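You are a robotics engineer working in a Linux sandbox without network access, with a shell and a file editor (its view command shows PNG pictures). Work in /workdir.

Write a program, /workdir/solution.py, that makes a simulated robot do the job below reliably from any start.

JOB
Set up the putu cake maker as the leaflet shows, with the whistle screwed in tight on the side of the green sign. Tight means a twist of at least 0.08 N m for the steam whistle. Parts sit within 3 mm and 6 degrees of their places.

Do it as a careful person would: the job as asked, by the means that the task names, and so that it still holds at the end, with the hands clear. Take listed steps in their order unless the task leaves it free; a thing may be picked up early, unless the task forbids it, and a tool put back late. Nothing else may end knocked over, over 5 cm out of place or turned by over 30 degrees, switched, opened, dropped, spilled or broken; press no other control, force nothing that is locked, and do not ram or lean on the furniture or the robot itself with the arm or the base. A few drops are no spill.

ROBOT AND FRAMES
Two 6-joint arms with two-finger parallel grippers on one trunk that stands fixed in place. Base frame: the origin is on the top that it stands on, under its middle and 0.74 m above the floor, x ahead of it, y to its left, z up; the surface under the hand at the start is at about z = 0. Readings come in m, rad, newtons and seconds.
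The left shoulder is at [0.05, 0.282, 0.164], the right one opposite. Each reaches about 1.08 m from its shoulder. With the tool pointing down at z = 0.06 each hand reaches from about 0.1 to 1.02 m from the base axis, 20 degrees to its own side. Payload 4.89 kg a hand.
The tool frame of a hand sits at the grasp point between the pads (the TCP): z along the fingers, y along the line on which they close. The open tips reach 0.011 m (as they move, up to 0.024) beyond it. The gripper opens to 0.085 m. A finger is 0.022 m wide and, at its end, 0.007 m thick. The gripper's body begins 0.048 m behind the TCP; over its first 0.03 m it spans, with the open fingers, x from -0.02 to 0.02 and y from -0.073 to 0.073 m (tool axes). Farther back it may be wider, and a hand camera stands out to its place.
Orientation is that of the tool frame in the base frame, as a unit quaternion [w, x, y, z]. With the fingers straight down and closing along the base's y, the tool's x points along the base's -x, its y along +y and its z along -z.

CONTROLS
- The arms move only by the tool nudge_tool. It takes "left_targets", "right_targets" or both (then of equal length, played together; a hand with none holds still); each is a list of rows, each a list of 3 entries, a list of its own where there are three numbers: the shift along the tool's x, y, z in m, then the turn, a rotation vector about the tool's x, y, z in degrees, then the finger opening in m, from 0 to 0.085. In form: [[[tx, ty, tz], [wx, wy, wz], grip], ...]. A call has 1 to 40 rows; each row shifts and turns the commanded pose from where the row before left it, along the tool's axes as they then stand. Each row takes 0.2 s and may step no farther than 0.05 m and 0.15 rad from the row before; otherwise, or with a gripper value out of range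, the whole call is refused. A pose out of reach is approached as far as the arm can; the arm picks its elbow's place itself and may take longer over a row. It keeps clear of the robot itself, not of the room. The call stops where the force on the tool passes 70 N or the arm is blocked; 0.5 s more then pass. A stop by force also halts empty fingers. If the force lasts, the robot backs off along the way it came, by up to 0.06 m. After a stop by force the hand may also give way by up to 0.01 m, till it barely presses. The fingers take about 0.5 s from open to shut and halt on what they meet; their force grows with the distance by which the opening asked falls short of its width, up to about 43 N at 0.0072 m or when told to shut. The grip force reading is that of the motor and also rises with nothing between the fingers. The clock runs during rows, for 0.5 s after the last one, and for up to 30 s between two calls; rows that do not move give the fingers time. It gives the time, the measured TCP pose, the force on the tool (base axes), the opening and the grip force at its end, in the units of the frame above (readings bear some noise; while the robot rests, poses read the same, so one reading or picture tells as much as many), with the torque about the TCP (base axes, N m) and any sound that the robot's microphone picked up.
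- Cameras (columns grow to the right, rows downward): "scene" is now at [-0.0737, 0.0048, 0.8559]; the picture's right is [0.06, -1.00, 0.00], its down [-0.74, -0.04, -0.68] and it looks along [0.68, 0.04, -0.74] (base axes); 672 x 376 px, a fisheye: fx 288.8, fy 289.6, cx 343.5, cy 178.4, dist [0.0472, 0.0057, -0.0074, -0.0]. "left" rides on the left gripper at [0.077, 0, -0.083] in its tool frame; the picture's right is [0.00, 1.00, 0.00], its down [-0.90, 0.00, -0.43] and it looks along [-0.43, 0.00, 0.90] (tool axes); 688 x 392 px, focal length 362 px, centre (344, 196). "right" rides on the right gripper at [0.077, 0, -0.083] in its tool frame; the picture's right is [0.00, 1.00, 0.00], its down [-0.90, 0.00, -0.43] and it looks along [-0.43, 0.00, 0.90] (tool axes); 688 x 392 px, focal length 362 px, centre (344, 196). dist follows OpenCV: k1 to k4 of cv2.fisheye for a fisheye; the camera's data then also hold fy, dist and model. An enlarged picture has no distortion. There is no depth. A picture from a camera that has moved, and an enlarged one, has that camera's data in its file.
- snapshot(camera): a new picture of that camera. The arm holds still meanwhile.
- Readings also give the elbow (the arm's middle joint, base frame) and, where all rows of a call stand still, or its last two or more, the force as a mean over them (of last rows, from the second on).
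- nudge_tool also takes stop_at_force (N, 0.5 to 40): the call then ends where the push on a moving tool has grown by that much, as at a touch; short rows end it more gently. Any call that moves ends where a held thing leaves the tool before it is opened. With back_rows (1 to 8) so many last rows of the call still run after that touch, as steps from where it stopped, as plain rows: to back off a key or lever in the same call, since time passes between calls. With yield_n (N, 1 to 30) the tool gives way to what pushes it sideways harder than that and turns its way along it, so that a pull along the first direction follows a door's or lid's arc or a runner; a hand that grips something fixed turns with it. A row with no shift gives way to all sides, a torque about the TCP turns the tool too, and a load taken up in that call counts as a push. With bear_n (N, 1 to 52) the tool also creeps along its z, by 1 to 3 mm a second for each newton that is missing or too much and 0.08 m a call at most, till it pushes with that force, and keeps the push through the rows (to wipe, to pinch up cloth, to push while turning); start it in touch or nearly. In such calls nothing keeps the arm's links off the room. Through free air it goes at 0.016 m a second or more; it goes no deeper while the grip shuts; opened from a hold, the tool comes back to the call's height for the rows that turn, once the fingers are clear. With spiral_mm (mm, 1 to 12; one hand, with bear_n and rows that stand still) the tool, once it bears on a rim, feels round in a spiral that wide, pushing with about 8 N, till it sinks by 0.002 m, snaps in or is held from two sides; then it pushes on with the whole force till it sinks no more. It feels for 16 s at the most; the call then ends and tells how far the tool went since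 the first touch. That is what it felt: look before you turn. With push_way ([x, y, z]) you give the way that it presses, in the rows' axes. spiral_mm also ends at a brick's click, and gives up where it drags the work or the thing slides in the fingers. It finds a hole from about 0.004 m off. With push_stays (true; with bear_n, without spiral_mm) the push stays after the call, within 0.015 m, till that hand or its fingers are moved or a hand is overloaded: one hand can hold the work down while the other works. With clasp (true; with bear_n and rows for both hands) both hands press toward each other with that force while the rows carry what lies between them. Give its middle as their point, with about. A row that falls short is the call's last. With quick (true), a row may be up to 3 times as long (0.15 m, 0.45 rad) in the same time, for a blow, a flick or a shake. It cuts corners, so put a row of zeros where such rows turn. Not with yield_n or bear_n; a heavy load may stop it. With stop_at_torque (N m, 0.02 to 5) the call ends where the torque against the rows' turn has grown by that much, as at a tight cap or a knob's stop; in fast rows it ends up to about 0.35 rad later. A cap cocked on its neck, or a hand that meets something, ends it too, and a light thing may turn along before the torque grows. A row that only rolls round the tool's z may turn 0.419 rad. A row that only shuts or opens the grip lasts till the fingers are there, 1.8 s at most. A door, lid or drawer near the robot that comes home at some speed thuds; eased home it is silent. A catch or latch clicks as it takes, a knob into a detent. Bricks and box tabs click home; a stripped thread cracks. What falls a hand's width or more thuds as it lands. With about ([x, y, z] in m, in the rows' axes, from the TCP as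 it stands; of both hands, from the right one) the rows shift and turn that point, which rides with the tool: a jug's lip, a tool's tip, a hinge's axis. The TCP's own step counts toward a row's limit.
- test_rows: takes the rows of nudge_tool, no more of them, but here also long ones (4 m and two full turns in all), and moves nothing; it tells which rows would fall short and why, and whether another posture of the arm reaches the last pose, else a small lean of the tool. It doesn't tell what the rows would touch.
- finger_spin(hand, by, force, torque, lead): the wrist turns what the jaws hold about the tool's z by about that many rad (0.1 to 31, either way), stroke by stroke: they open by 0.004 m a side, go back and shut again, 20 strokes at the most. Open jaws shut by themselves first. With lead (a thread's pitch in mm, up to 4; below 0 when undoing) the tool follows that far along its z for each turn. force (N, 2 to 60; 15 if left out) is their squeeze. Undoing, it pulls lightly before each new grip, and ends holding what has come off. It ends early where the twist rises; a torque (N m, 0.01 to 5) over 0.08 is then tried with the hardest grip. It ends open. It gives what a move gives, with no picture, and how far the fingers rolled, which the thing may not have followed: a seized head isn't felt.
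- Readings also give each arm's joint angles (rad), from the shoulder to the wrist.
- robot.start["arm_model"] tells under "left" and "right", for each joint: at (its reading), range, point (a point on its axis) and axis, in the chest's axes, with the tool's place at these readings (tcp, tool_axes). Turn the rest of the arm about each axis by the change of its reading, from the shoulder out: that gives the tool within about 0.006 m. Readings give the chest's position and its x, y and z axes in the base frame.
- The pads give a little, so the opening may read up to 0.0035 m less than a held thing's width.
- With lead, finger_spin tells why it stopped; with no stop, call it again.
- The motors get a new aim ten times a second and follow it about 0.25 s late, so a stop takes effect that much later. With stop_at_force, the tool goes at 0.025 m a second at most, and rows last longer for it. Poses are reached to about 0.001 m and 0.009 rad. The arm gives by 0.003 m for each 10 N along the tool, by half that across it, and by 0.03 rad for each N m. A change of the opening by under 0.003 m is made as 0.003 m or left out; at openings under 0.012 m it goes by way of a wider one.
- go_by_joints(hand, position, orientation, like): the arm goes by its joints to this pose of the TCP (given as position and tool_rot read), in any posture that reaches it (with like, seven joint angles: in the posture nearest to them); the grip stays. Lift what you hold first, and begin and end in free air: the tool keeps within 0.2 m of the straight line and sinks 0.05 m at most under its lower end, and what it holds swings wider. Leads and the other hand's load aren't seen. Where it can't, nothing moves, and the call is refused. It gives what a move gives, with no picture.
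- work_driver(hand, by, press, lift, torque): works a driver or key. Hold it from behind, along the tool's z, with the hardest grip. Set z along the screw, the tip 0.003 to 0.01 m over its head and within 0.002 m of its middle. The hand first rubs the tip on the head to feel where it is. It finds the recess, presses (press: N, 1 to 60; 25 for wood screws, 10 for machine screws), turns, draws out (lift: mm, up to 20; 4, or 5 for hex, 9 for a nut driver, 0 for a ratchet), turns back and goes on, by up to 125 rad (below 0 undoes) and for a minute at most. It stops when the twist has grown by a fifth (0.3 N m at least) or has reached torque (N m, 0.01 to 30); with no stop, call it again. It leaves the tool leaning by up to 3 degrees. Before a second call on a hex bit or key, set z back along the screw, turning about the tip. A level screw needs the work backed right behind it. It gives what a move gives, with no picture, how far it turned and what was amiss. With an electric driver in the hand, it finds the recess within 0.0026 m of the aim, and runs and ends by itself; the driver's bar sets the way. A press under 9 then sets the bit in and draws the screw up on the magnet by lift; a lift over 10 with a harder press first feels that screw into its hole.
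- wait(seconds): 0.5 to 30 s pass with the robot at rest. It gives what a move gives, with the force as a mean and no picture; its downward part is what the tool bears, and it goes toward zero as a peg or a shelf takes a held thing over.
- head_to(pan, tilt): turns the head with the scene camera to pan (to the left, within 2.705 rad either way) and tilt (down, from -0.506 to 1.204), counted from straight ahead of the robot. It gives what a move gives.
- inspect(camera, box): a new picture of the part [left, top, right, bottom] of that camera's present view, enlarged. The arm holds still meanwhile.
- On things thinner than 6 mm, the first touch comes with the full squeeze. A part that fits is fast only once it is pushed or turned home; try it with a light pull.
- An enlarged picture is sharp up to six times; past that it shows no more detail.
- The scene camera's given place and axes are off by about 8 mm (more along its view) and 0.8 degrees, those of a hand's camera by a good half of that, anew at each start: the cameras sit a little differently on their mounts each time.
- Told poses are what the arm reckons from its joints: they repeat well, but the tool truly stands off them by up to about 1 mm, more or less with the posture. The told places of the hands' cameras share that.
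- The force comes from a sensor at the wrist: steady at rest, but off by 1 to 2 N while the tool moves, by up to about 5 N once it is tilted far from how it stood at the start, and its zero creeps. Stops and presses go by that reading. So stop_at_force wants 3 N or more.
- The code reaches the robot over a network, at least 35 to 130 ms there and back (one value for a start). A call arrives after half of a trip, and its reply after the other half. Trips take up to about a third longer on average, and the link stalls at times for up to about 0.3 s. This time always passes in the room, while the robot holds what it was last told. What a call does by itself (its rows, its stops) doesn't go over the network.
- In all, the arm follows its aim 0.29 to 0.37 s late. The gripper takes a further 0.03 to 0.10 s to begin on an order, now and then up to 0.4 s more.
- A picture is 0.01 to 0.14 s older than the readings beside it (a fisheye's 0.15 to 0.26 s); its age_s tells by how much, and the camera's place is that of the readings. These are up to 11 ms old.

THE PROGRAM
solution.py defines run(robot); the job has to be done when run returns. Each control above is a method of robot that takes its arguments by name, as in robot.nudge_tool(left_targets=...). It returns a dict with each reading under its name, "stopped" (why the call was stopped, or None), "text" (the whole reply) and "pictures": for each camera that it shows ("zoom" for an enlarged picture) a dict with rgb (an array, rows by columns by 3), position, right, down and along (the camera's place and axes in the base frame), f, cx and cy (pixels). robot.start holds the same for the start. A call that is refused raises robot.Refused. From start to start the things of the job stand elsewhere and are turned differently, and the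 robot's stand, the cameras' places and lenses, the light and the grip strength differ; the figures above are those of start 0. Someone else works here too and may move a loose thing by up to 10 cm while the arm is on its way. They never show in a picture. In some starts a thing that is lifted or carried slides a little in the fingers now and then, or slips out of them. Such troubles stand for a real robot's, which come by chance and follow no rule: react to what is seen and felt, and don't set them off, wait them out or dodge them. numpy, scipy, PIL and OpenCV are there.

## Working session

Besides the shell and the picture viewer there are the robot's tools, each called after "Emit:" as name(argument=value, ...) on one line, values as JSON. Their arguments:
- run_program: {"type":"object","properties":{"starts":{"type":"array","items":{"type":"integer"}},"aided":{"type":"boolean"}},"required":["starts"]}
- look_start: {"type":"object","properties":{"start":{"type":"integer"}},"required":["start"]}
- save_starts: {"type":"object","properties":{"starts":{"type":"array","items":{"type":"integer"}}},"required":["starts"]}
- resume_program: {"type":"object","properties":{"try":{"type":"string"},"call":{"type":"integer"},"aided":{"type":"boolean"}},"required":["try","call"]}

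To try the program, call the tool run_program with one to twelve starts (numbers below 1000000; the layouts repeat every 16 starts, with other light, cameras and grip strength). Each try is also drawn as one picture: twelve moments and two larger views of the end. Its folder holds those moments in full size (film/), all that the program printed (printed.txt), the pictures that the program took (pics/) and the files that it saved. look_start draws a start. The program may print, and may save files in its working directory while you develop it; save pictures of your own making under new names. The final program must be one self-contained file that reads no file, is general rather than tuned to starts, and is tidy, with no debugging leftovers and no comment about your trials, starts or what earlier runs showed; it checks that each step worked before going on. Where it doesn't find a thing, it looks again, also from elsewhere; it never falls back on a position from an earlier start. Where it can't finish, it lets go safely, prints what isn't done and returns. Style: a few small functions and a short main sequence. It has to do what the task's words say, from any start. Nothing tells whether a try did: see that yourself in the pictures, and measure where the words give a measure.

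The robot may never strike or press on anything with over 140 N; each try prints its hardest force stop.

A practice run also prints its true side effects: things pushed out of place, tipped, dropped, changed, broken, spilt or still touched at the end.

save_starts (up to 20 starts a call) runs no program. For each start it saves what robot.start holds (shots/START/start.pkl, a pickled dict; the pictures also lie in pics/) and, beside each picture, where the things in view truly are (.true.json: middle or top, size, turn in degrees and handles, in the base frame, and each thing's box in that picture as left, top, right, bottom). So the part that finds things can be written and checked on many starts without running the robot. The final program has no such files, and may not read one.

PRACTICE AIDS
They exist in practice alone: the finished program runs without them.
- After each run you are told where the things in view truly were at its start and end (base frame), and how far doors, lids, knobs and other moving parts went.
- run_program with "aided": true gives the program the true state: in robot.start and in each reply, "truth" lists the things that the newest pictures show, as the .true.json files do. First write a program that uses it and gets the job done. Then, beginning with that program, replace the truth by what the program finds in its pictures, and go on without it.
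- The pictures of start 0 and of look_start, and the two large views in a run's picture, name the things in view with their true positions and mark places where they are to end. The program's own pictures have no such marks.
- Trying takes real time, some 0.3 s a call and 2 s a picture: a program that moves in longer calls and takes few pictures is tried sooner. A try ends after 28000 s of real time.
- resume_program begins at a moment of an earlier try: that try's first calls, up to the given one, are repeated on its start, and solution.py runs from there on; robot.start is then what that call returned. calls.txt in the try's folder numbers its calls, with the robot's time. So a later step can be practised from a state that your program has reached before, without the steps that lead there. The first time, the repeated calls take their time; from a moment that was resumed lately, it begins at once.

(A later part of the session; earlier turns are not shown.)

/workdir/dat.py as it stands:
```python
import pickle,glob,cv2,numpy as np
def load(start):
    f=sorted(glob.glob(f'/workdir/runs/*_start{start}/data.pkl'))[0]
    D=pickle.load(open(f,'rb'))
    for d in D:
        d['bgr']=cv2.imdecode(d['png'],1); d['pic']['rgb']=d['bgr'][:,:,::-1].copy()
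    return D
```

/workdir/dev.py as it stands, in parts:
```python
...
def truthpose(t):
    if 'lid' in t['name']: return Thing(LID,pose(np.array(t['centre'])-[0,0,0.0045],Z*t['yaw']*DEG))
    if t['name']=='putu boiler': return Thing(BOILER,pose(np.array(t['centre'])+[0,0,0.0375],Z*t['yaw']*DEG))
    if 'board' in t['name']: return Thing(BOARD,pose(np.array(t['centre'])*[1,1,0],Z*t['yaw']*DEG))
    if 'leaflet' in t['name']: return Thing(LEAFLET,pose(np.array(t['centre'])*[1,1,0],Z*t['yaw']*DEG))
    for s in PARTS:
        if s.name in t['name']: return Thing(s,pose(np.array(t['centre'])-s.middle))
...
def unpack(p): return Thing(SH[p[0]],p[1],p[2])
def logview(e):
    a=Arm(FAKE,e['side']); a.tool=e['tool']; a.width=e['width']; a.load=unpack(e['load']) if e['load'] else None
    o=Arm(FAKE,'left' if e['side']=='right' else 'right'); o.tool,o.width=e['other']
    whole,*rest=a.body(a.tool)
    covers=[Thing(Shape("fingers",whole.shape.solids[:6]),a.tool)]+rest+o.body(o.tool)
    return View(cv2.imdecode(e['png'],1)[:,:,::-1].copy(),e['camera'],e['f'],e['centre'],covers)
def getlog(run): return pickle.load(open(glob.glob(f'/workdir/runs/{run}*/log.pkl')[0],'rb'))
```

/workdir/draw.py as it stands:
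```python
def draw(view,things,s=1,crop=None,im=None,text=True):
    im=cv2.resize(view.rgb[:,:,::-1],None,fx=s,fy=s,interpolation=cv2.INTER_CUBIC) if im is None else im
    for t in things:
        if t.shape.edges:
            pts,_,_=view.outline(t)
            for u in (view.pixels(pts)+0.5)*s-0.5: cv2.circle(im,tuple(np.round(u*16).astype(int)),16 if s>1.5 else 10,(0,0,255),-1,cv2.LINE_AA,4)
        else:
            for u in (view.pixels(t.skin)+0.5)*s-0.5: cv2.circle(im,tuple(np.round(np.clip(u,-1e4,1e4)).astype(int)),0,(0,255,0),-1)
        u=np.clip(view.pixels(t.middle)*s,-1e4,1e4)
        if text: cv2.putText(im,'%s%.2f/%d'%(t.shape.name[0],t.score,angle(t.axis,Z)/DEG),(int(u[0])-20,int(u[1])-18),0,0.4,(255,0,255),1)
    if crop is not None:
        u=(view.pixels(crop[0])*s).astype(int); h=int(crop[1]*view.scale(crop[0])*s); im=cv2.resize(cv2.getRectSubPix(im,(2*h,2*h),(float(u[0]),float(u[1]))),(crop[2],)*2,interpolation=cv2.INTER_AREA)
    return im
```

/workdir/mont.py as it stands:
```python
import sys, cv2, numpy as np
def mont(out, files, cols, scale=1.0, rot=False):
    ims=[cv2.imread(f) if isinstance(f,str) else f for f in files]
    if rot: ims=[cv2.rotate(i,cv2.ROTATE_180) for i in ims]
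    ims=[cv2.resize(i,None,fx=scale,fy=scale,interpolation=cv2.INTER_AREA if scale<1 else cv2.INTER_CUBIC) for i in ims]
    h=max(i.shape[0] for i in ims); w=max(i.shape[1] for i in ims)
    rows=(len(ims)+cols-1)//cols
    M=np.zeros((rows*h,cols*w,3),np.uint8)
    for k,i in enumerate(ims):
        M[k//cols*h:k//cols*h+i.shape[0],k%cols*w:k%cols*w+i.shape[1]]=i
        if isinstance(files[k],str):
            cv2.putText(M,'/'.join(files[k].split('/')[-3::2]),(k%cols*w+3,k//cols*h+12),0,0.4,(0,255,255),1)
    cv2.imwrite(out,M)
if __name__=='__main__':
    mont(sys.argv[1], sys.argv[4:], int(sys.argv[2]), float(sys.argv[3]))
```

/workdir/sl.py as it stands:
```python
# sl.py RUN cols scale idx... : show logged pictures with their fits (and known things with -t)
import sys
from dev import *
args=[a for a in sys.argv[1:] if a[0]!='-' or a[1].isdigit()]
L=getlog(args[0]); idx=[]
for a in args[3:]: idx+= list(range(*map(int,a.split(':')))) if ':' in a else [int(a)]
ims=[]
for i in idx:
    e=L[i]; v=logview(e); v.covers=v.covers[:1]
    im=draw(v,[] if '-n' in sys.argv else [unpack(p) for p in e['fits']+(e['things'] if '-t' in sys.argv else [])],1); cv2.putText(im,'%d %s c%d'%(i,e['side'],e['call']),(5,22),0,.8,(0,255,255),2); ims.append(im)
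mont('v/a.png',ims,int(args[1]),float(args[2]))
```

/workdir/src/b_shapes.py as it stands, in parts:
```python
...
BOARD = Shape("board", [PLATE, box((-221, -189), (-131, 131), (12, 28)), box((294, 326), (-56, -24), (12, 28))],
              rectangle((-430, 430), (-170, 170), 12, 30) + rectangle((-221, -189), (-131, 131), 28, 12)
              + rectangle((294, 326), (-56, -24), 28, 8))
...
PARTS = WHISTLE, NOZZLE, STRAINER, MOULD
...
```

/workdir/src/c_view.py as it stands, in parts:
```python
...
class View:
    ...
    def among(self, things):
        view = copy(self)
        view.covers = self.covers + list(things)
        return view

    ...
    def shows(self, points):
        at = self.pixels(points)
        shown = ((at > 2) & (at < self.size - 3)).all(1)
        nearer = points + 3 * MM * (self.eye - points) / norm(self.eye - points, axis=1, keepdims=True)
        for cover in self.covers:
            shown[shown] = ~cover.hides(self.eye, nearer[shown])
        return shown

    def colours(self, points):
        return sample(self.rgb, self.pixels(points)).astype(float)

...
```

Emit:
run_program(starts=[17,18,19,20,23,24,25,28,29,30,31,32], aided=true)

```text
start 17: the program ran to its end; ended at 39 s after 39 calls; force stops 0; side effects: none; picture: runs/017_start17/film.png
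truly, at the start (base frame, m): putu boiler middle [0.275, -0.23, 0.05], turned -90.0 degrees; boiler lid middle [0.43, -0.23, 0.03], turned -90.0 degrees; steam nozzle middle [0.249, 0.126, 0.032], turned 145.0 degrees; brass strainer middle [0.173, -0.016, 0.023], turned -180.0 degrees; steam nozzle middle [0.296, 0.011, 0.032], turned -142.0 degrees; brass strainer middle [0.348, 0.151, 0.023], turned -174.0 degrees; steam nozzle middle [0.372, -0.025, 0.034], turned -90.0 degrees; brass strainer middle [0.319, 0.089, 0.023], turned -47.0 degrees; putu bamboo mould middle [0.375, -0.416, 0.042], turned -117.0 degrees; steam nozzle middle [0.442, 0.02, 0.027], turned -65.0 degrees; brass strainer middle [0.427, 0.146, 0.023], turned 121.0 degrees; putu bamboo mould middle [0.472, -0.519, 0.042], turned -167.0 degrees; putu cake maker leaflet middle [0.627, -0.018, 0.133], turned -89.0 degrees
truly, at the end (base frame, m): putu boiler middle [0.275, -0.23, 0.05], turned -90.0 degrees; boiler lid middle [0.43, -0.23, 0.03], turned -90.0 degrees; steam nozzle middle [0.249, 0.126, 0.032], turned 145.0 degrees; brass strainer middle [0.173, -0.016, 0.023], turned -180.0 degrees; putu bamboo mould middle [0.26, -0.463, 0.042], turned -132.0 degrees; steam nozzle middle [0.296, 0.011, 0.032], turned -142.0 degrees; brass strainer middle [0.348, 0.151, 0.023], turned -174.0 degrees; putu bamboo mould middle [0.363, -0.529, 0.042], turned -19.0 degrees; steam nozzle middle [0.372, -0.025, 0.034], turned -90.0 degrees; brass strainer middle [0.319, 0.089, 0.023], turned -47.0 degrees; putu bamboo mould middle [0.375, -0.416, 0.042], turned -117.0 degrees; steam nozzle middle [0.442, 0.02, 0.027], turned -65.0 degrees; brass strainer middle [0.427, 0.146, 0.023], turned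 121.0 degrees; putu bamboo mould middle [0.472, -0.519, 0.042], turned -167.0 degrees; steam whistle middle [0.295, -0.54, 0.049], turned -90.0 degrees
calibrate True
calibrate True
leaflet [636.5 -19.3 122.1] tilt 2 yaw -89.2 score 0.60
boiler [ 277.5 -228.9   46.9] tilt 1 yaw 90.0 score 0.61
lid [582.2 -93.   30.1] tilt 1 yaw 90.2 score 0.57
board [ 336.3 -228.8   14.5] tilt 0 yaw -89.9 score 0.70
real 72 s, cpu 8 s, sim 38 s, calls 39, pictures 19

start 18: the program ran to its end; ended at 37 s after 39 calls; force stops 0; side effects: none; picture: runs/017_start18/film.png
truly, at the start (base frame, m): putu boiler middle [0.249, -0.168, 0.05], turned 108.0 degrees; boiler lid middle [0.43, -0.105, 0.03], turned -91.0 degrees; steam nozzle middle [0.175, 0.117, 0.032], turned -117.0 degrees; brass strainer middle [0.232, 0.268, 0.023], turned 9.0 degrees; putu bamboo mould middle [0.204, -0.388, 0.042], turned 12.0 degrees; steam nozzle middle [0.299, 0.102, 0.034], turned -91.0 degrees; brass strainer middle [0.301, 0.187, 0.023], turned -91.0 degrees; putu bamboo mould middle [0.428, -0.412, 0.042], turned -84.0 degrees; steam nozzle middle [0.463, 0.232, 0.032], turned 71.0 degrees; brass strainer middle [0.366, 0.138, 0.023], turned -124.0 degrees; putu bamboo mould middle [0.548, -0.348, 0.018], turned 91.0 degrees; steam nozzle middle [0.336, 0.255, 0.032], turned -167.0 degrees; brass strainer middle [0.495, 0.087, 0.023], turned 142.0 degrees; putu bamboo mould middle [0.348, -0.442, 0.042], turned 32.0 degrees; steam whistle middle [0.29, -0.412, 0.049], turned -91.0 degrees; putu cake maker leaflet middle [0.635, 0.16, 0.133], turned -90.0 degrees
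truly, at the end (base frame, m): putu boiler middle [0.249, -0.168, 0.05], turned 108.0 degrees; boiler lid middle [0.43, -0.105, 0.03], turned -91.0 degrees; steam nozzle middle [0.175, 0.117, 0.032], turned -117.0 degrees; brass strainer middle [0.232, 0.268, 0.023], turned 9.0 degrees; putu bamboo mould middle [0.204, -0.388, 0.042], turned 12.0 degrees; steam nozzle middle [0.299, 0.102, 0.034], turned -91.0 degrees; brass strainer middle [0.301, 0.187, 0.023], turned -91.0 degrees; putu bamboo mould middle [0.428, -0.412, 0.042], turned -84.0 degrees; steam nozzle middle [0.463, 0.232, 0.032], turned 71.0 degrees; brass strainer middle [0.366, 0.138, 0.023], turned -124.0 degrees; putu bamboo mould middle [0.548, -0.348, 0.018], turned 91.0 degrees; steam nozzle middle [0.336, 0.255, 0.032], turned -167.0 degrees; brass strainer middle [0.495, 0.087, 0.023], turned 142.0 degrees; putu bamboo mould middle [0.348, -0.442, 0.042], turned 32.0 degrees; steam whistle middle [0.29, -0.412, 0.049], turned -91.0 degrees
calibrate True
calibrate True
leaflet [639.9 159.  132.5] tilt 2 yaw -89.4 score 0.87
boiler [ 251.1 -167.2   47.5] tilt 1 yaw 107.6 score 0.61
lid [ 431.1 -103.9   28.2] tilt 0 yaw 89.2 score 0.50
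board [ 335.1 -102.2   13.8] tilt 0 yaw -91.0 score 0.72
real 64 s, cpu 7 s, sim 36 s, calls 39, pictures 19

start 19: the program ran to its end; ended at 33 s after 39 calls; force stops 0; side effects: none; picture: runs/017_start19/film.png
truly, at the start (base frame, m): putu boiler middle [0.274, -0.146, 0.05], turned -92.0 degrees; boiler lid middle [0.435, -0.195, 0.03], turned -100.0 degrees; steam nozzle middle [0.177, 0.12, 0.032], turned 82.0 degrees; brass strainer middle [0.193, 0.225, 0.023], turned 148.0 degrees; putu bamboo mould middle [0.219, -0.469, 0.042], turned -118.0 degrees; steam nozzle middle [0.456, 0.013, 0.032], turned -72.0 degrees; brass strainer middle [0.303, 0.144, 0.023], turned -92.0 degrees; putu bamboo mould middle [0.331, -0.543, 0.042], turned -141.0 degrees; steam nozzle middle [0.38, 0.102, 0.027], turned 110.0 degrees; brass strainer middle [0.438, 0.227, 0.023], turned -10.0 degrees; putu bamboo mould middle [0.342, -0.406, 0.042], turned 102.0 degrees; steam nozzle middle [0.365, 0.168, 0.032], turned -173.0 degrees; brass strainer middle [0.353, 0.234, 0.023], turned 121.0 degrees; putu bamboo mould middle [0.457, -0.423, 0.042], turned 28.0 degrees; steam whistle middle [0.284, -0.456, 0.049], turned -92.0 degrees; putu cake maker leaflet middle [0.635, 0.11, 0.133], turned -90.0 degrees
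truly, at the end (base frame, m): putu boiler middle [0.274, -0.146, 0.05], turned -92.0 degrees; boiler lid middle [0.435, -0.195, 0.03], turned -100.0 degrees; steam nozzle middle [0.177, 0.12, 0.032], turned 82.0 degrees; brass strainer middle [0.193, 0.225, 0.023], turned 148.0 degrees; putu bamboo mould middle [0.219, -0.469, 0.042], turned -118.0 degrees; steam nozzle middle [0.456, 0.013, 0.032], turned -72.0 degrees; brass strainer middle [0.303, 0.144, 0.023], turned -92.0 degrees; putu bamboo mould middle [0.331, -0.543, 0.042], turned -141.0 degrees; steam nozzle middle [0.38, 0.102, 0.027], turned 110.0 degrees; brass strainer middle [0.438, 0.227, 0.023], turned -10.0 degrees; putu bamboo mould middle [0.342, -0.406, 0.042], turned 102.0 degrees; steam nozzle middle [0.365, 0.168, 0.032], turned -173.0 degrees; brass strainer middle [0.353, 0.234, 0.023], turned 121.0 degrees; putu bamboo mould middle [0.457, -0.423, 0.042], turned 28.0 degrees; steam whistle middle [0.284, -0.456, 0.049], turned -92.0 degrees
calibrate True
calibrate True
leaflet [639.6 111.9 125.8] tilt 1 yaw -89.5 score 0.61
boiler [ 274.5 -145.4   46.3] tilt 1 yaw 88.3 score 0.56
lid [ 437.2 -194.    27.2] tilt 1 yaw 79.8 score 0.49
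board [ 334.  -146.1   13.8] tilt 0 yaw -91.5 score 0.75
real 69 s, cpu 7 s, sim 33 s, calls 39, pictures 19

start 20: the program ran to its end; ended at 33 s after 39 calls; force stops 0; side effects: none; picture: runs/017_start20/film.png
truly, at the start (base frame, m): putu boiler middle [0.165, -0.199, 0.049], turned 5.0 degrees; boiler lid middle [0.437, -0.151, 0.03], turned -89.0 degrees; steam nozzle middle [0.17, 0.071, 0.032], turned -43.0 degrees; brass strainer middle [0.229, 0.191, 0.023], turned 37.0 degrees; putu bamboo mould middle [0.23, -0.411, 0.042], turned -4.0 degrees; steam nozzle middle [0.329, 0.227, 0.032], turned -147.0 degrees; brass strainer middle [0.371, 0.09, 0.023], turned 141.0 degrees; putu bamboo mould middle [0.356, -0.443, 0.042], turned -91.0 degrees; steam nozzle middle [0.33, -0.03, 0.032], turned -7.0 degrees; brass strainer middle [0.36, 0.159, 0.023], turned 15.0 degrees; putu bamboo mould middle [0.343, -0.355, 0.042], turned 27.0 degrees; steam nozzle middle [0.496, 0.057, 0.027], turned 48.0 degrees; brass strainer middle [0.46, 0.196, 0.023], turned 119.0 degrees; putu bamboo mould middle [0.32, -0.516, 0.042], turned -72.0 degrees; steam whistle middle [0.307, -0.463, 0.049], turned -89.0 degrees; blue work board middle [0.342, -0.152, 0.014], turned -89.0 degrees
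truly, at the end (base frame, m): putu boiler middle [0.165, -0.199, 0.049], turned 5.0 degrees; boiler lid middle [0.437, -0.151, 0.03], turned -89.0 degrees; steam nozzle middle [0.17, 0.071, 0.032], turned -43.0 degrees; brass strainer middle [0.229, 0.191, 0.023], turned 37.0 degrees; putu bamboo mould middle [0.23, -0.411, 0.042], turned -4.0 degrees; steam nozzle middle [0.329, 0.227, 0.032], turned -147.0 degrees; brass strainer middle [0.371, 0.09, 0.023], turned 141.0 degrees; putu bamboo mould middle [0.356, -0.443, 0.042], turned -91.0 degrees; steam nozzle middle [0.33, -0.03, 0.032], turned -7.0 degrees; brass strainer middle [0.36, 0.159, 0.023], turned 15.0 degrees; putu bamboo mould middle [0.343, -0.355, 0.042], turned 27.0 degrees; steam nozzle middle [0.496, 0.057, 0.027], turned 48.0 degrees; brass strainer middle [0.46, 0.196, 0.023], turned 119.0 degrees; putu bamboo mould middle [0.32, -0.516, 0.042], turned -72.0 degrees; steam whistle middle [0.307, -0.463, 0.049], turned -89.0 degrees
calibrate True
calibrate True
leaflet [632.1 108.5 129.4] tilt 3 yaw -89.5 score 0.63
boiler [ 428.3 -154.1   31.2] tilt 0 yaw 90.5 score 0.47
lid [ 437.6 -151.8   27.1] tilt 1 yaw 90.6 score 0.48
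board [ 341.8 -152.1   14.2] tilt 0 yaw -89.1 score 0.75
real 69 s, cpu 6 s, sim 33 s, calls 39, pictures 19

start 23: the program ran to its end; ended at 34 s after 40 calls; force stops 0; side effects: none; picture: runs/017_start23/film.png
truly, at the start (base frame, m): putu boiler middle [0.228, -0.073, 0.05], turned -73.0 degrees; boiler lid middle [0.489, -0.172, 0.03], turned 7.0 degrees; steam nozzle middle [0.185, 0.272, 0.032], turned -108.0 degrees; brass strainer middle [0.24, 0.159, 0.023], turned -133.0 degrees; putu bamboo mould middle [0.17, -0.309, 0.042], turned -107.0 degrees; steam nozzle middle [0.468, 0.153, 0.032], turned -149.0 degrees; brass strainer middle [0.338, 0.257, 0.023], turned 104.0 degrees; steam nozzle middle [0.423, -0.048, 0.032], turned 118.0 degrees; brass strainer middle [0.402, 0.064, 0.023], turned -177.0 degrees; putu bamboo mould middle [0.458, -0.374, 0.042], turned 142.0 degrees; steam nozzle middle [0.474, 0.074, 0.032], turned 91.0 degrees; brass strainer middle [0.469, 0.273, 0.023], turned -158.0 degrees; putu bamboo mould middle [0.39, -0.388, 0.042], turned -162.0 degrees; putu cake maker leaflet middle [0.631, 0.149, 0.133], turned -90.0 degrees; blue work board middle [0.33, -0.102, 0.014], turned -91.0 degrees
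truly, at the end (base frame, m): putu boiler middle [0.228, -0.073, 0.05], turned -73.0 degrees; boiler lid middle [0.489, -0.172, 0.03], turned 7.0 degrees; steam nozzle middle [0.185, 0.272, 0.032], turned -108.0 degrees; brass strainer middle [0.24, 0.159, 0.023], turned -133.0 degrees; putu bamboo mould middle [0.17, -0.309, 0.042], turned -107.0 degrees; steam nozzle middle [0.468, 0.153, 0.032], turned -149.0 degrees; brass strainer middle [0.338, 0.257, 0.023], turned 104.0 degrees; putu bamboo mould middle [0.345, -0.461, 0.042], turned -61.0 degrees; steam nozzle middle [0.423, -0.048, 0.032], turned 118.0 degrees; brass strainer middle [0.402, 0.064, 0.023], turned -177.0 degrees; putu bamboo mould middle [0.458, -0.374, 0.042], turned 142.0 degrees; steam nozzle middle [0.474, 0.074, 0.032], turned 91.0 degrees; brass strainer middle [0.469, 0.273, 0.023], turned -158.0 degrees; putu bamboo mould middle [0.39, -0.388, 0.042], turned -162.0 degrees; steam whistle middle [0.284, -0.411, 0.049], turned -91.0 degrees
calibrate True
calibrate True
leaflet [634.5 148.6 125.3] tilt 2 yaw -89.3 score 0.58
boiler [228.5 -70.8  45.9] tilt 1 yaw 106.9 score 0.57
lid [ 490.3 -172.1   23.8] tilt 1 yaw 7.1 score 0.55
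board [ 330.5 -100.3   11.4] tilt 0 yaw -90.9 score 0.66
real 68 s, cpu 7 s, sim 34 s, calls 40, pictures 20

start 24: the program ran to its end; ended at 37 s after 39 calls; force stops 0; side effects: none; picture: runs/017_start24/film.png
truly, at the start (base frame, m): putu boiler middle [0.215, -0.054, 0.05], turned -120.0 degrees; boiler lid middle [0.437, -0.046, 0.03], turned -90.0 degrees; steam nozzle middle [0.19, 0.22, 0.032], turned -13.0 degrees; brass strainer middle [0.202, 0.293, 0.023], turned 170.0 degrees; putu bamboo mould middle [0.227, -0.311, 0.042], turned -96.0 degrees; steam nozzle middle [0.406, 0.227, 0.032], turned -66.0 degrees; brass strainer middle [0.422, 0.337, 0.023], turned 5.0 degrees; steam nozzle middle [0.38, 0.16, 0.034], turned -90.0 degrees; brass strainer middle [0.334, 0.242, 0.023], turned 82.0 degrees; putu bamboo mould middle [0.505, -0.324, 0.042], turned 163.0 degrees; steam nozzle middle [0.456, 0.159, 0.034], turned -90.0 degrees; brass strainer middle [0.475, 0.248, 0.023], turned -178.0 degrees; putu bamboo mould middle [0.384, -0.221, 0.042], turned -127.0 degrees; steam whistle middle [0.3, -0.355, 0.049], turned -90.0 degrees; putu cake maker leaflet middle [0.63, 0.194, 0.133], turned -91.0 degrees; blue work board middle [0.342, -0.045, 0.014], turned -90.0 degrees
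truly, at the end (base frame, m): putu boiler middle [0.215, -0.054, 0.05], turned -120.0 degrees; boiler lid middle [0.437, -0.046, 0.03], turned -90.0 degrees; steam nozzle middle [0.19, 0.22, 0.032], turned -13.0 degrees; brass strainer middle [0.202, 0.293, 0.023], turned 170.0 degrees; putu bamboo mould middle [0.227, -0.311, 0.042], turned -96.0 degrees; steam nozzle middle [0.406, 0.227, 0.032], turned -66.0 degrees; brass strainer middle [0.422, 0.337, 0.023], turned 5.0 degrees; putu bamboo mould middle [0.325, -0.444, 0.042], turned -31.0 degrees; steam nozzle middle [0.38, 0.16, 0.034], turned -90.0 degrees; brass strainer middle [0.334, 0.242, 0.023], turned 82.0 degrees; putu bamboo mould middle [0.505, -0.324, 0.042], turned 163.0 degrees; steam nozzle middle [0.456, 0.159, 0.034], turned -90.0 degrees; brass strainer middle [0.475, 0.248, 0.023], turned -178.0 degrees; putu bamboo mould middle [0.384, -0.221, 0.042], turned -127.0 degrees; steam whistle middle [0.3, -0.355, 0.049], turned -90.0 degrees
calibrate True
calibrate True
leaflet [617.7 186.5 130. ] tilt 3 yaw -89.4 score 0.65
boiler [216.8 -54.1  49. ] tilt 0 yaw 60.5 score 0.62
lid [438.9 -44.2  30. ] tilt 1 yaw 89.6 score 0.52
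board [343.  -44.7  14.3] tilt 0 yaw -90.2 score 0.68
real 63 s, cpu 6 s, sim 36 s, calls 39, pictures 19

start 25: the program ran to its end; ended at 36 s after 38 calls; force stops 0; side effects: none; picture: runs/017_start25/film.png
truly, at the start (base frame, m): putu boiler middle [0.198, -0.049, 0.05], turned -119.0 degrees; boiler lid middle [0.444, -0.029, 0.03], turned 79.0 degrees; steam nozzle middle [0.166, 0.322, 0.032], turned -10.0 degrees; brass strainer middle [0.173, 0.262, 0.023], turned -179.0 degrees; putu bamboo mould middle [0.167, -0.313, 0.042], turned -102.0 degrees; steam nozzle middle [0.319, 0.237, 0.032], turned 9.0 degrees; brass strainer middle [0.485, 0.178, 0.023], turned 85.0 degrees; putu bamboo mould middle [0.285, -0.439, 0.042], turned 147.0 degrees; steam nozzle middle [0.372, 0.175, 0.034], turned -90.0 degrees; brass strainer middle [0.357, 0.304, 0.023], turned -31.0 degrees; putu bamboo mould middle [0.305, -0.259, 0.042], turned 67.0 degrees; steam nozzle middle [0.468, 0.277, 0.032], turned -133.0 degrees; brass strainer middle [0.482, 0.35, 0.023], turned 82.0 degrees; putu bamboo mould middle [0.393, -0.259, 0.042], turned 127.0 degrees; steam whistle middle [0.295, -0.34, 0.049], turned -90.0 degrees; blue work board middle [0.335, -0.03, 0.014], turned -90.0 degrees
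truly, at the end (base frame, m): putu boiler middle [0.198, -0.049, 0.05], turned -119.0 degrees; boiler lid middle [0.444, -0.029, 0.03], turned 79.0 degrees; steam nozzle middle [0.166, 0.322, 0.032], turned -10.0 degrees; brass strainer middle [0.173, 0.262, 0.023], turned -179.0 degrees; putu bamboo mould middle [0.167, -0.313, 0.042], turned -102.0 degrees; steam nozzle middle [0.319, 0.237, 0.032], turned 9.0 degrees; brass strainer middle [0.485, 0.178, 0.023], turned 85.0 degrees; putu bamboo mould middle [0.285, -0.439, 0.042], turned 147.0 degrees; steam nozzle middle [0.372, 0.175, 0.034], turned -90.0 degrees; brass strainer middle [0.357, 0.304, 0.023], turned -31.0 degrees; putu bamboo mould middle [0.305, -0.259, 0.042], turned 67.0 degrees; steam nozzle middle [0.468, 0.277, 0.032], turned -133.0 degrees; brass strainer middle [0.482, 0.35, 0.023], turned 82.0 degrees; putu bamboo mould middle [0.393, -0.259, 0.042], turned 127.0 degrees; steam whistle middle [0.295, -0.34, 0.049], turned -90.0 degrees
calibrate True
calibrate True
leaflet [ 607.4 -193.5  127.6] tilt 0 yaw -90.2 score 0.58
boiler [198.5 -48.5  48.8] tilt 0 yaw 60.8 score 0.62
lid [443.5 -28.3  30.1] tilt 3 yaw 79.0 score 0.63
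board [335.1 -29.8  14.2] tilt 0 yaw -90.0 score 0.72
real 73 s, cpu 7 s, sim 36 s, calls 38, pictures 18

start 28: the program ran to its end; ended at 35 s after 38 calls; force stops 0; side effects: none; picture: runs/017_start28/film.png
truly, at the start (base frame, m): putu boiler middle [0.167, -0.044, 0.05], turned 82.0 degrees; boiler lid middle [0.43, -0.03, 0.03], turned -90.0 degrees; brass strainer middle [0.212, 0.222, 0.023], turned 135.0 degrees; putu bamboo mould middle [0.273, -0.254, 0.042], turned 9.0 degrees; steam nozzle middle [0.296, 0.175, 0.034], turned -90.0 degrees; brass strainer middle [0.402, 0.284, 0.023], turned -37.0 degrees; putu bamboo mould middle [0.372, -0.408, 0.042], turned 177.0 degrees; steam nozzle middle [0.488, 0.242, 0.032], turned 164.0 degrees; brass strainer middle [0.391, 0.211, 0.023], turned 108.0 degrees; putu bamboo mould middle [0.391, -0.271, 0.042], turned -81.0 degrees; steam nozzle middle [0.498, 0.335, 0.032], turned 14.0 degrees; brass strainer middle [0.339, 0.344, 0.023], turned -72.0 degrees; putu bamboo mould middle [0.477, -0.305, 0.042], turned -170.0 degrees; steam whistle middle [0.295, -0.34, 0.049], turned -90.0 degrees; blue work board middle [0.335, -0.03, 0.014], turned -90.0 degrees; putu cake maker leaflet middle [0.635, 0.21, 0.133], turned -90.0 degrees
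truly, at the end (base frame, m): putu boiler middle [0.167, -0.044, 0.05], turned 82.0 degrees; boiler lid middle [0.43, -0.03, 0.03], turned -90.0 degrees; steam nozzle middle [0.206, 0.324, 0.032], turned 77.0 degrees; brass strainer middle [0.212, 0.222, 0.023], turned 135.0 degrees; putu bamboo mould middle [0.273, -0.254, 0.042], turned 9.0 degrees; steam nozzle middle [0.296, 0.175, 0.034], turned -90.0 degrees; brass strainer middle [0.402, 0.284, 0.023], turned -37.0 degrees; putu bamboo mould middle [0.372, -0.408, 0.042], turned 177.0 degrees; steam nozzle middle [0.488, 0.242, 0.032], turned 164.0 degrees; brass strainer middle [0.391, 0.211, 0.023], turned 108.0 degrees; putu bamboo mould middle [0.391, -0.271, 0.042], turned -81.0 degrees; steam nozzle middle [0.498, 0.335, 0.032], turned 14.0 degrees; brass strainer middle [0.339, 0.344, 0.023], turned -72.0 degrees; putu bamboo mould middle [0.477, -0.305, 0.042], turned -170.0 degrees; steam whistle middle [0.295, -0.34, 0.049], turned -90.0 degrees
calibrate True
calibrate True
leaflet [ 605.5 -220.7  132.6] tilt 0 yaw -90.2 score 0.60
boiler [421.2 -46.3  36.2] tilt 2 yaw 89.7 score 0.47
lid [431.4 -30.2  26.9] tilt 1 yaw 89.6 score 0.53
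board [335.5 -30.2  13.7] tilt 0 yaw -90.1 score 0.68
real 61 s, cpu 7 s, sim 35 s, calls 38, pictures 18

start 29: the program ran to its end; ended at 36 s after 39 calls; force stops 0; side effects: none; picture: runs/017_start29/film.png
truly, at the start (base frame, m): putu boiler middle [0.226, -0.059, 0.05], turned -121.0 degrees; boiler lid middle [0.43, -0.03, 0.03], turned -90.0 degrees; steam nozzle middle [0.22, 0.175, 0.034], turned -90.0 degrees; putu bamboo mould middle [0.216, -0.303, 0.042], turned -128.0 degrees; steam nozzle middle [0.297, 0.356, 0.032], turned -91.0 degrees; brass strainer middle [0.49, 0.267, 0.023], turned -15.0 degrees; putu bamboo mould middle [0.298, -0.424, 0.042], turned 147.0 degrees; steam nozzle middle [0.487, 0.334, 0.032], turned -75.0 degrees; brass strainer middle [0.375, 0.231, 0.023], turned -176.0 degrees; putu bamboo mould middle [0.393, -0.347, 0.042], turned 132.0 degrees; steam nozzle middle [0.324, 0.132, 0.027], turned -120.0 degrees; brass strainer middle [0.493, 0.185, 0.023], turned 7.0 degrees; putu bamboo mould middle [0.546, -0.404, 0.019], turned -97.0 degrees; steam whistle middle [0.295, -0.34, 0.049], turned -90.0 degrees; putu cake maker leaflet middle [0.629, 0.178, 0.133], turned -89.0 degrees; blue work board middle [0.335, -0.03, 0.014], turned -90.0 degrees
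truly, at the end (base frame, m): putu boiler middle [0.226, -0.059, 0.05], turned -121.0 degrees; boiler lid middle [0.43, -0.03, 0.03], turned -90.0 degrees; steam nozzle middle [0.22, 0.175, 0.034], turned -90.0 degrees; brass strainer middle [0.211, 0.315, 0.023], turned -85.0 degrees; putu bamboo mould middle [0.216, -0.303, 0.042], turned -128.0 degrees; steam nozzle middle [0.297, 0.356, 0.032], turned -91.0 degrees; brass strainer middle [0.49, 0.267, 0.023], turned -15.0 degrees; putu bamboo mould middle [0.298, -0.424, 0.042], turned 147.0 degrees; steam nozzle middle [0.487, 0.334, 0.032], turned -75.0 degrees; brass strainer middle [0.375, 0.231, 0.023], turned -176.0 degrees; putu bamboo mould middle [0.393, -0.347, 0.042], turned 132.0 degrees; steam nozzle middle [0.324, 0.132, 0.027], turned -120.0 degrees; brass strainer middle [0.493, 0.185, 0.023], turned 7.0 degrees; putu bamboo mould middle [0.546, -0.404, 0.019], turned -97.0 degrees; steam whistle middle [0.295, -0.34, 0.049], turned -90.0 degrees
calibrate True
calibrate True
leaflet [ 603.1 -215.6  136.6] tilt 1 yaw -90.1 score 0.64
boiler [226.6 -59.6  47.7] tilt 1 yaw 59.3 score 0.58
lid [430.  -28.5  28.3] tilt 1 yaw 89.9 score 0.53
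board [334.4 -29.2  13.8] tilt 0 yaw -89.9 score 0.71
real 68 s, cpu 7 s, sim 35 s, calls 39, pictures 19

start 30: the program ran to its end; ended at 36 s after 39 calls; force stops 0; side effects: none; picture: runs/017_start30/film.png
truly, at the start (base frame, m): putu boiler middle [0.129, -0.192, 0.047], turned -5.0 degrees; boiler lid middle [0.428, -0.037, 0.03], turned -91.0 degrees; steam nozzle middle [0.26, 0.327, 0.032], turned 89.0 degrees; brass strainer middle [0.159, 0.288, 0.02], turned -14.0 degrees; putu bamboo mould middle [0.205, -0.308, 0.042], turned -136.0 degrees; steam nozzle middle [0.296, 0.169, 0.034], turned -91.0 degrees; brass strainer middle [0.377, 0.31, 0.023], turned -31.0 degrees; putu bamboo mould middle [0.305, -0.444, 0.042], turned -138.0 degrees; steam nozzle middle [0.385, 0.129, 0.029], turned -167.0 degrees; brass strainer middle [0.303, 0.242, 0.023], turned -23.0 degrees; putu bamboo mould middle [0.341, -0.321, 0.042], turned -127.0 degrees; steam nozzle middle [0.492, 0.179, 0.027], turned 50.0 degrees; brass strainer middle [0.482, 0.256, 0.023], turned 97.0 degrees; putu bamboo mould middle [0.428, -0.29, 0.042], turned -163.0 degrees; steam whistle middle [0.29, -0.346, 0.049], turned -91.0 degrees; blue work board middle [0.333, -0.036, 0.014], turned -91.0 degrees
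truly, at the end (base frame, m): putu boiler middle [0.129, -0.192, 0.047], turned -5.0 degrees; boiler lid middle [0.428, -0.037, 0.03], turned -91.0 degrees; steam nozzle middle [0.26, 0.327, 0.032], turned 89.0 degrees; brass strainer middle [0.159, 0.288, 0.02], turned -14.0 degrees; putu bamboo mould middle [0.205, -0.308, 0.042], turned -136.0 degrees; steam nozzle middle [0.296, 0.169, 0.034], turned -91.0 degrees; brass strainer middle [0.377, 0.31, 0.023], turned -31.0 degrees; putu bamboo mould middle [0.305, -0.444, 0.042], turned -138.0 degrees; steam nozzle middle [0.385, 0.129, 0.029], turned -167.0 degrees; brass strainer middle [0.303, 0.242, 0.023], turned -23.0 degrees; putu bamboo mould middle [0.341, -0.321, 0.042], turned -127.0 degrees; steam nozzle middle [0.492, 0.179, 0.027], turned 50.0 degrees; brass strainer middle [0.482, 0.256, 0.023], turned 97.0 degrees; putu bamboo mould middle [0.428, -0.29, 0.042], turned -163.0 degrees; steam whistle middle [0.29, -0.346, 0.049], turned -91.0 degrees
calibrate True
calibrate True
leaflet [ 602.3 -194.   135.1] tilt 1 yaw -91.0 score 0.64
boiler [425.4 -48.8  24.7] tilt 6 yaw 89.1 score 0.49
lid [430.  -37.4  26.2] tilt 1 yaw 89.3 score 0.47
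board [333.5 -35.7  14.2] tilt 0 yaw -90.6 score 0.69
real 67 s, cpu 6 s, sim 35 s, calls 39, pictures 19

start 31: the program ran to its end; ended at 36 s after 40 calls; force stops 0; side effects: none; picture: runs/017_start31/film.png
truly, at the start (base frame, m): putu boiler middle [0.198, -0.19, 0.05], turned 140.0 degrees; boiler lid middle [0.532, -0.191, 0.028], turned -171.0 degrees; steam nozzle middle [0.23, 0.274, 0.032], turned -144.0 degrees; brass strainer middle [0.155, 0.239, 0.019], turned 64.0 degrees; putu bamboo mould middle [0.191, -0.39, 0.042], turned 118.0 degrees; steam nozzle middle [0.341, 0.277, 0.032], turned -163.0 degrees; brass strainer middle [0.494, 0.01, 0.023], turned -148.0 degrees; putu bamboo mould middle [0.411, -0.33, 0.042], turned 156.0 degrees; steam nozzle middle [0.385, 0.172, 0.027], turned 180.0 degrees; brass strainer middle [0.47, 0.163, 0.023], turned -49.0 degrees; putu bamboo mould middle [0.351, -0.448, 0.042], turned -21.0 degrees; steam nozzle middle [0.488, 0.288, 0.032], turned 32.0 degrees; brass strainer middle [0.485, 0.093, 0.023], turned 173.0 degrees; putu bamboo mould middle [0.492, -0.374, 0.042], turned -51.0 degrees; steam whistle middle [0.295, -0.39, 0.049], turned -90.0 degrees; putu cake maker leaflet middle [0.635, 0.16, 0.133], turned -90.0 degrees
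truly, at the end (base frame, m): putu boiler middle [0.198, -0.19, 0.05], turned 140.0 degrees; boiler lid middle [0.532, -0.191, 0.028], turned -171.0 degrees; steam nozzle middle [0.23, 0.274, 0.032], turned -144.0 degrees; brass strainer middle [0.155, 0.239, 0.019], turned 64.0 degrees; putu bamboo mould middle [0.191, -0.39, 0.042], turned 118.0 degrees; steam nozzle middle [0.341, 0.277, 0.032], turned -163.0 degrees; brass strainer middle [0.494, 0.01, 0.023], turned -148.0 degrees; putu bamboo mould middle [0.411, -0.33, 0.042], turned 156.0 degrees; steam nozzle middle [0.385, 0.172, 0.027], turned 180.0 degrees; brass strainer middle [0.47, 0.163, 0.023], turned -49.0 degrees; putu bamboo mould middle [0.351, -0.448, 0.042], turned -21.0 degrees; steam nozzle middle [0.488, 0.288, 0.032], turned 32.0 degrees; brass strainer middle [0.485, 0.093, 0.023], turned 173.0 degrees; putu bamboo mould middle [0.492, -0.374, 0.042], turned -51.0 degrees; steam whistle middle [0.295, -0.39, 0.049], turned -90.0 degrees
calibrate True
calibrate True
leaflet [639.6 157.4 131.5] tilt 2 yaw -89.4 score 0.87
boiler [ 198.6 -190.4   46.7] tilt 0 yaw 140.1 score 0.63
lid [ 532.6 -190.8   28.2] tilt 4 yaw 9.3 score 0.64
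board [335.3 -80.3  13.9] tilt 0 yaw -90.0 score 0.75
real 71 s, cpu 8 s, sim 36 s, calls 40, pictures 20

start 32: the program ran to its end; ended at 34 s after 39 calls; force stops 0; side effects: none; picture: runs/017_start32/film.png
truly, at the start (base frame, m): putu boiler middle [0.212, -0.15, 0.05], turned -81.0 degrees; boiler lid middle [0.533, -0.195, 0.028], turned 169.0 degrees; steam nozzle middle [0.225, 0.22, 0.032], turned 123.0 degrees; brass strainer middle [0.171, 0.08, 0.02], turned 179.0 degrees; putu bamboo mould middle [0.217, -0.458, 0.042], turned 60.0 degrees; steam nozzle middle [0.31, 0.075, 0.034], turned -90.0 degrees; brass strainer middle [0.441, 0.01, 0.023], turned 136.0 degrees; putu bamboo mould middle [0.338, -0.379, 0.042], turned 151.0 degrees; steam nozzle middle [0.381, 0.116, 0.032], turned -113.0 degrees; brass strainer middle [0.448, 0.142, 0.023], turned -84.0 degrees; putu bamboo mould middle [0.327, -0.495, 0.042], turned 39.0 degrees; steam nozzle middle [0.359, 0.232, 0.032], turned -22.0 degrees; brass strainer middle [0.457, 0.247, 0.023], turned -89.0 degrees; putu bamboo mould middle [0.498, -0.402, 0.042], turned -146.0 degrees; steam whistle middle [0.31, -0.44, 0.049], turned -90.0 degrees; putu cake maker leaflet middle [0.635, 0.11, 0.133], turned -90.0 degrees
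truly, at the end (base frame, m): putu boiler middle [0.212, -0.15, 0.05], turned -81.0 degrees; boiler lid middle [0.533, -0.195, 0.028], turned 169.0 degrees; steam nozzle middle [0.225, 0.22, 0.032], turned 123.0 degrees; brass strainer middle [0.171, 0.08, 0.02], turned 179.0 degrees; putu bamboo mould middle [0.217, -0.458, 0.042], turned 60.0 degrees; steam nozzle middle [0.31, 0.075, 0.034], turned -90.0 degrees; brass strainer middle [0.441, 0.01, 0.023], turned 136.0 degrees; putu bamboo mould middle [0.338, -0.379, 0.042], turned 151.0 degrees; steam nozzle middle [0.381, 0.116, 0.032], turned -113.0 degrees; brass strainer middle [0.448, 0.142, 0.023], turned -84.0 degrees; putu bamboo mould middle [0.327, -0.495, 0.042], turned 39.0 degrees; steam nozzle middle [0.359, 0.232, 0.032], turned -22.0 degrees; brass strainer middle [0.457, 0.247, 0.023], turned -89.0 degrees; putu bamboo mould middle [0.498, -0.402, 0.042], turned -146.0 degrees; steam whistle middle [0.31, -0.44, 0.049], turned -90.0 degrees
calibrate True
calibrate True
leaflet [640.2 110.5 125.2] tilt 1 yaw -89.8 score 0.64
boiler [ 212.1 -149.9   45.8] tilt 2 yaw 99.0 score 0.57
lid [ 533.6 -194.3   25.5] tilt 5 yaw 169.4 score 0.63
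board [ 348.9 -129.6   13.6] tilt 0 yaw -89.8 score 0.70
real 67 s, cpu 8 s, sim 34 s, calls 39, pictures 19
```

```bash
cd /workdir
cat > t4.py <<'EOF'
from dev import *
ims=[]
for s in (17,20,28,30):
    L=getlog(f'017_start{s}'); W=[e for e in L if e['about'] is None]
    for e in W[:4]: ims.append(draw(logview(e),[unpack(p) for p in W[2]['things']],1))
mont('v/a.png',ims,4,.75)
EOF
python3 t4.py
```

```text
(no output)
```

View /workdir/v/a.png

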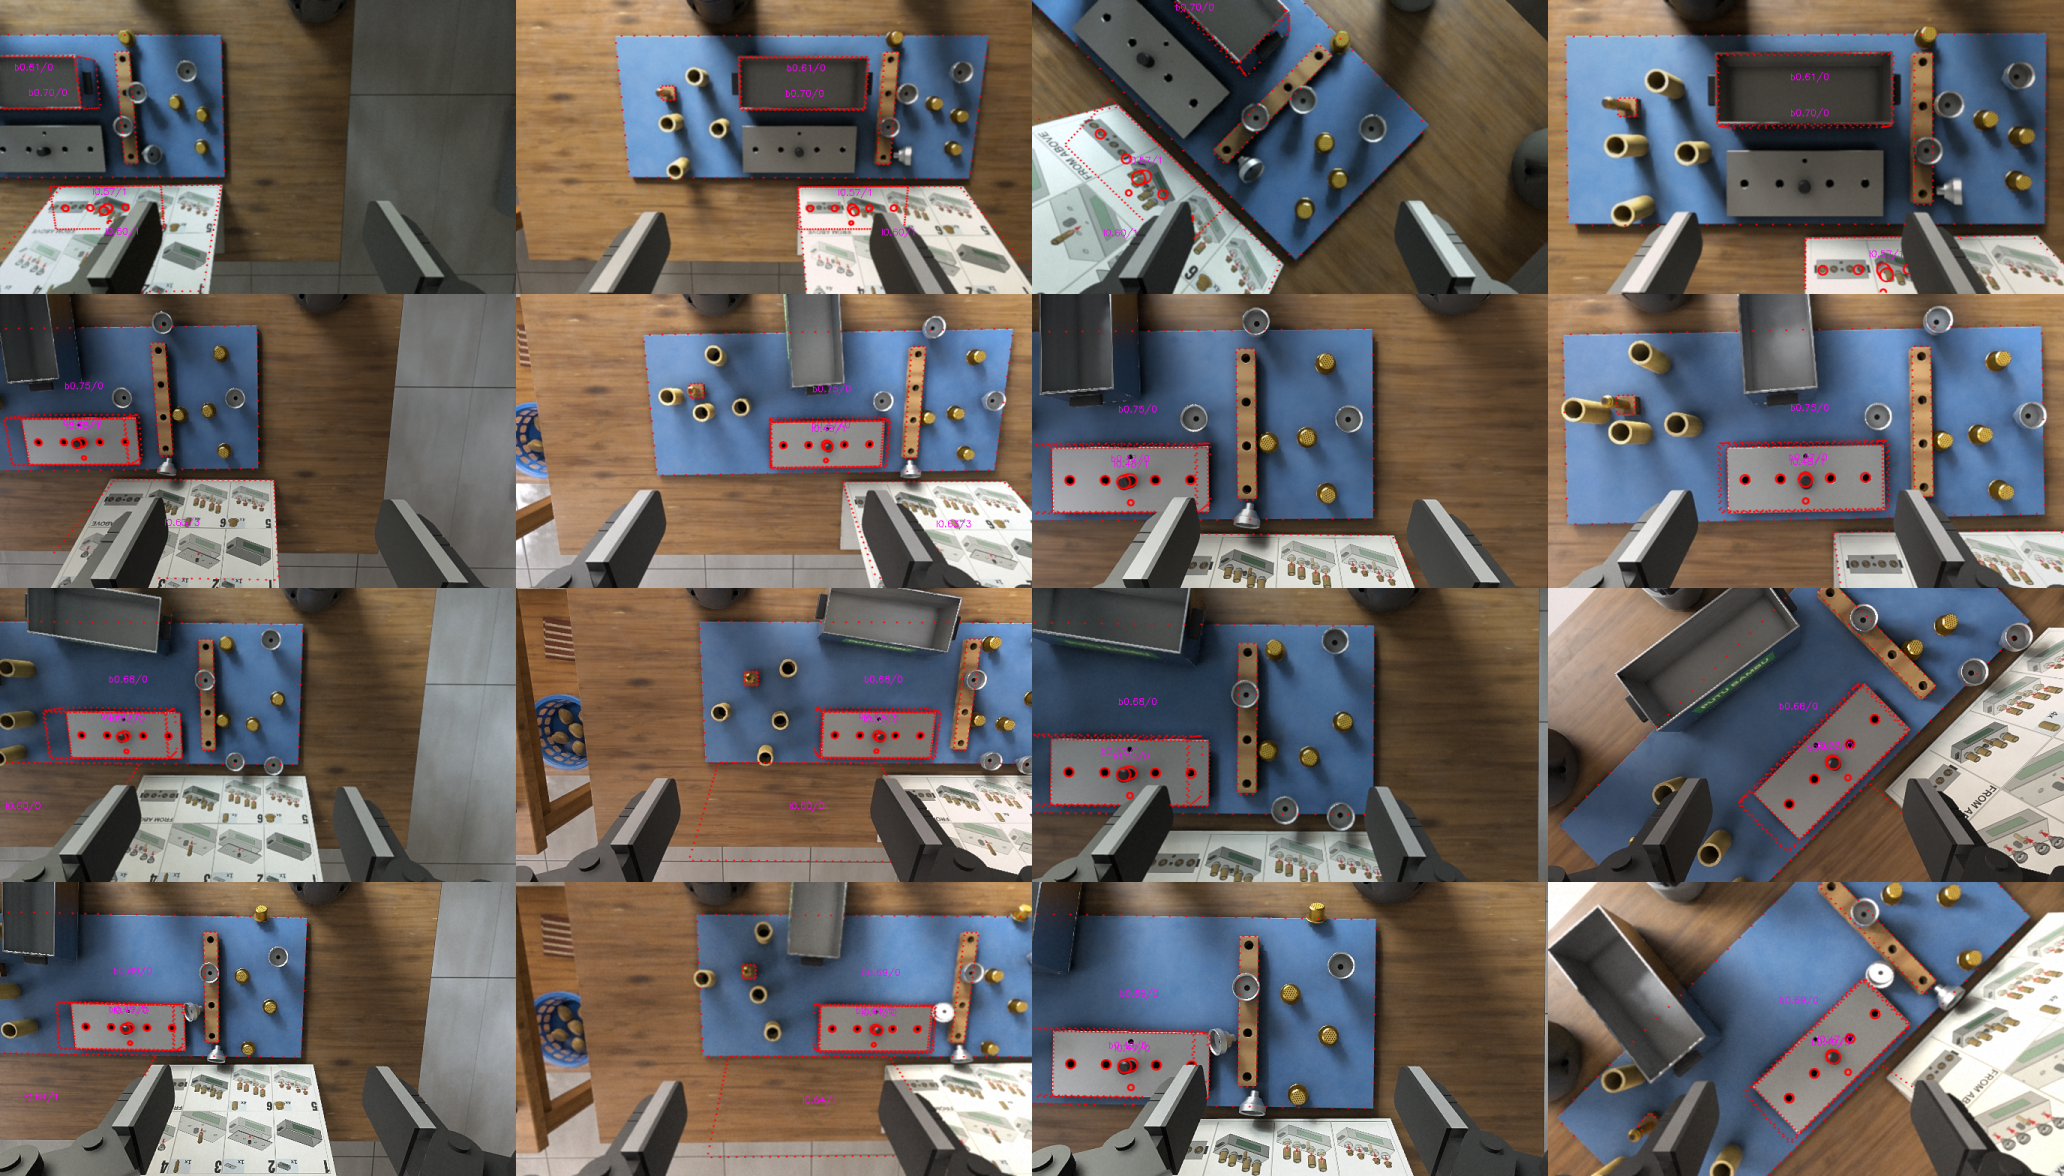

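```bash
cd /workdir && cat > t5.py <<'EOF'
from dev import *
import collections
W=collections.defaultdict(list)
for s in (17,18,19,20,23,24,25,28,29,30,31,32):
    L=getlog(f'017_start{s}')
    for e in L:
        v=logview(e); T=[truthpose(t) for t in e['truth']]
        for t,tt in zip(T,e['truth']):
            if t is None or tt.get('tilt',0)>10: continue
            if (e['about'] is None)!=(t.shape not in PARTS): continue
            P=t.middle+0.85*(t.skin-t.middle); P=P[v.among([x for x in T if x and x is not t and x.shape is not BOARD]).shows(P)]
            if len(P)<20: continue
            c=v.colours(P)+8; w=np.log(c[:,0]/c[:,2]); W[t.shape.name].append(np.percentile(w,[15,50,85]))
    print(s,[np.log(np.divide(*(logview(e).colours(np.array([[.4,y,0] for y in np.linspace(.5,.58,9)*sg]))[:,[0,2]].mean(0)+8))).round(2) for e,sg in zip(L[:2],(1,-1.35))],end=' ')
print()
for k,v in W.items(): print(k,len(v),*[np.percentile(np.array(v)[:,i],[0,5,50,95,100]).round(2) for i in range(3)])
EOF
python3 t5.py
```

```text
17 [np.float64(0.1), np.float64(0.64)] 18 [np.float64(0.69), np.float64(0.58)] 19 [np.float64(0.73), np.float64(0.78)] 20 [np.float64(0.61), np.float64(0.6)] 23 [np.float64(0.56), np.float64(0.63)] 24 [np.float64(0.74), np.float64(0.57)] 25 [np.float64(0.56), np.float64(0.41)] 28 [np.float64(0.57), np.float64(0.54)] 29 [np.float64(0.68), np.float64(0.5)] 30 [np.float64(0.59), np.float64(0.53)] 31 [np.float64(0.57), np.float64(0.66)] 32 [np.float64(0.61), np.float64(0.67)] 
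boiler 60 [-0.63 -0.56 -0.04  0.1   0.11] [-0.53 -0.06  0.03  0.13  0.13] [-0.03 -0.02  0.07  0.15  0.28]
lid 60 [-0.06 -0.04  0.04  0.13  0.14] [-0.04 -0.02  0.06  0.14  0.15] [-0.03 -0.01  0.07  0.15  0.16]
leaflet 12 [-0.1  -0.05 -0.    0.1   0.11] [-0.07 -0.04  0.01  0.13  0.17] [-0.05 -0.01  0.04  0.21  0.21]
nozzle 107 [-0.13 -0.1  -0.02  0.12  0.12] [-0.12 -0.05  0.    0.13  0.13] [-0.07 -0.    0.02  0.15  0.16]
strainer 111 [0.45 0.67 0.89 1.02 1.17] [0.82 0.91 1.12 1.37 1.45] [1.22 1.34 1.46 1.64 1.81]
board 12 [-0.62 -0.61 -0.57 -0.48 -0.42] [-0.57 -0.55 -0.49 -0.4  -0.38] [-0.33 -0.29  0.02  0.14  0.15]
mould 90 [-0.18 -0.09  0.1   0.53  0.67] [0.07 0.23 0.5  0.65 0.73] [0.48 0.51 0.64 0.77 0.81]
whistle 35 [0.29 0.39 0.67 0.95 1.19] [1.13 1.16 1.24 1.37 1.51] [1.35 1.37 1.46 1.62 1.66]
```

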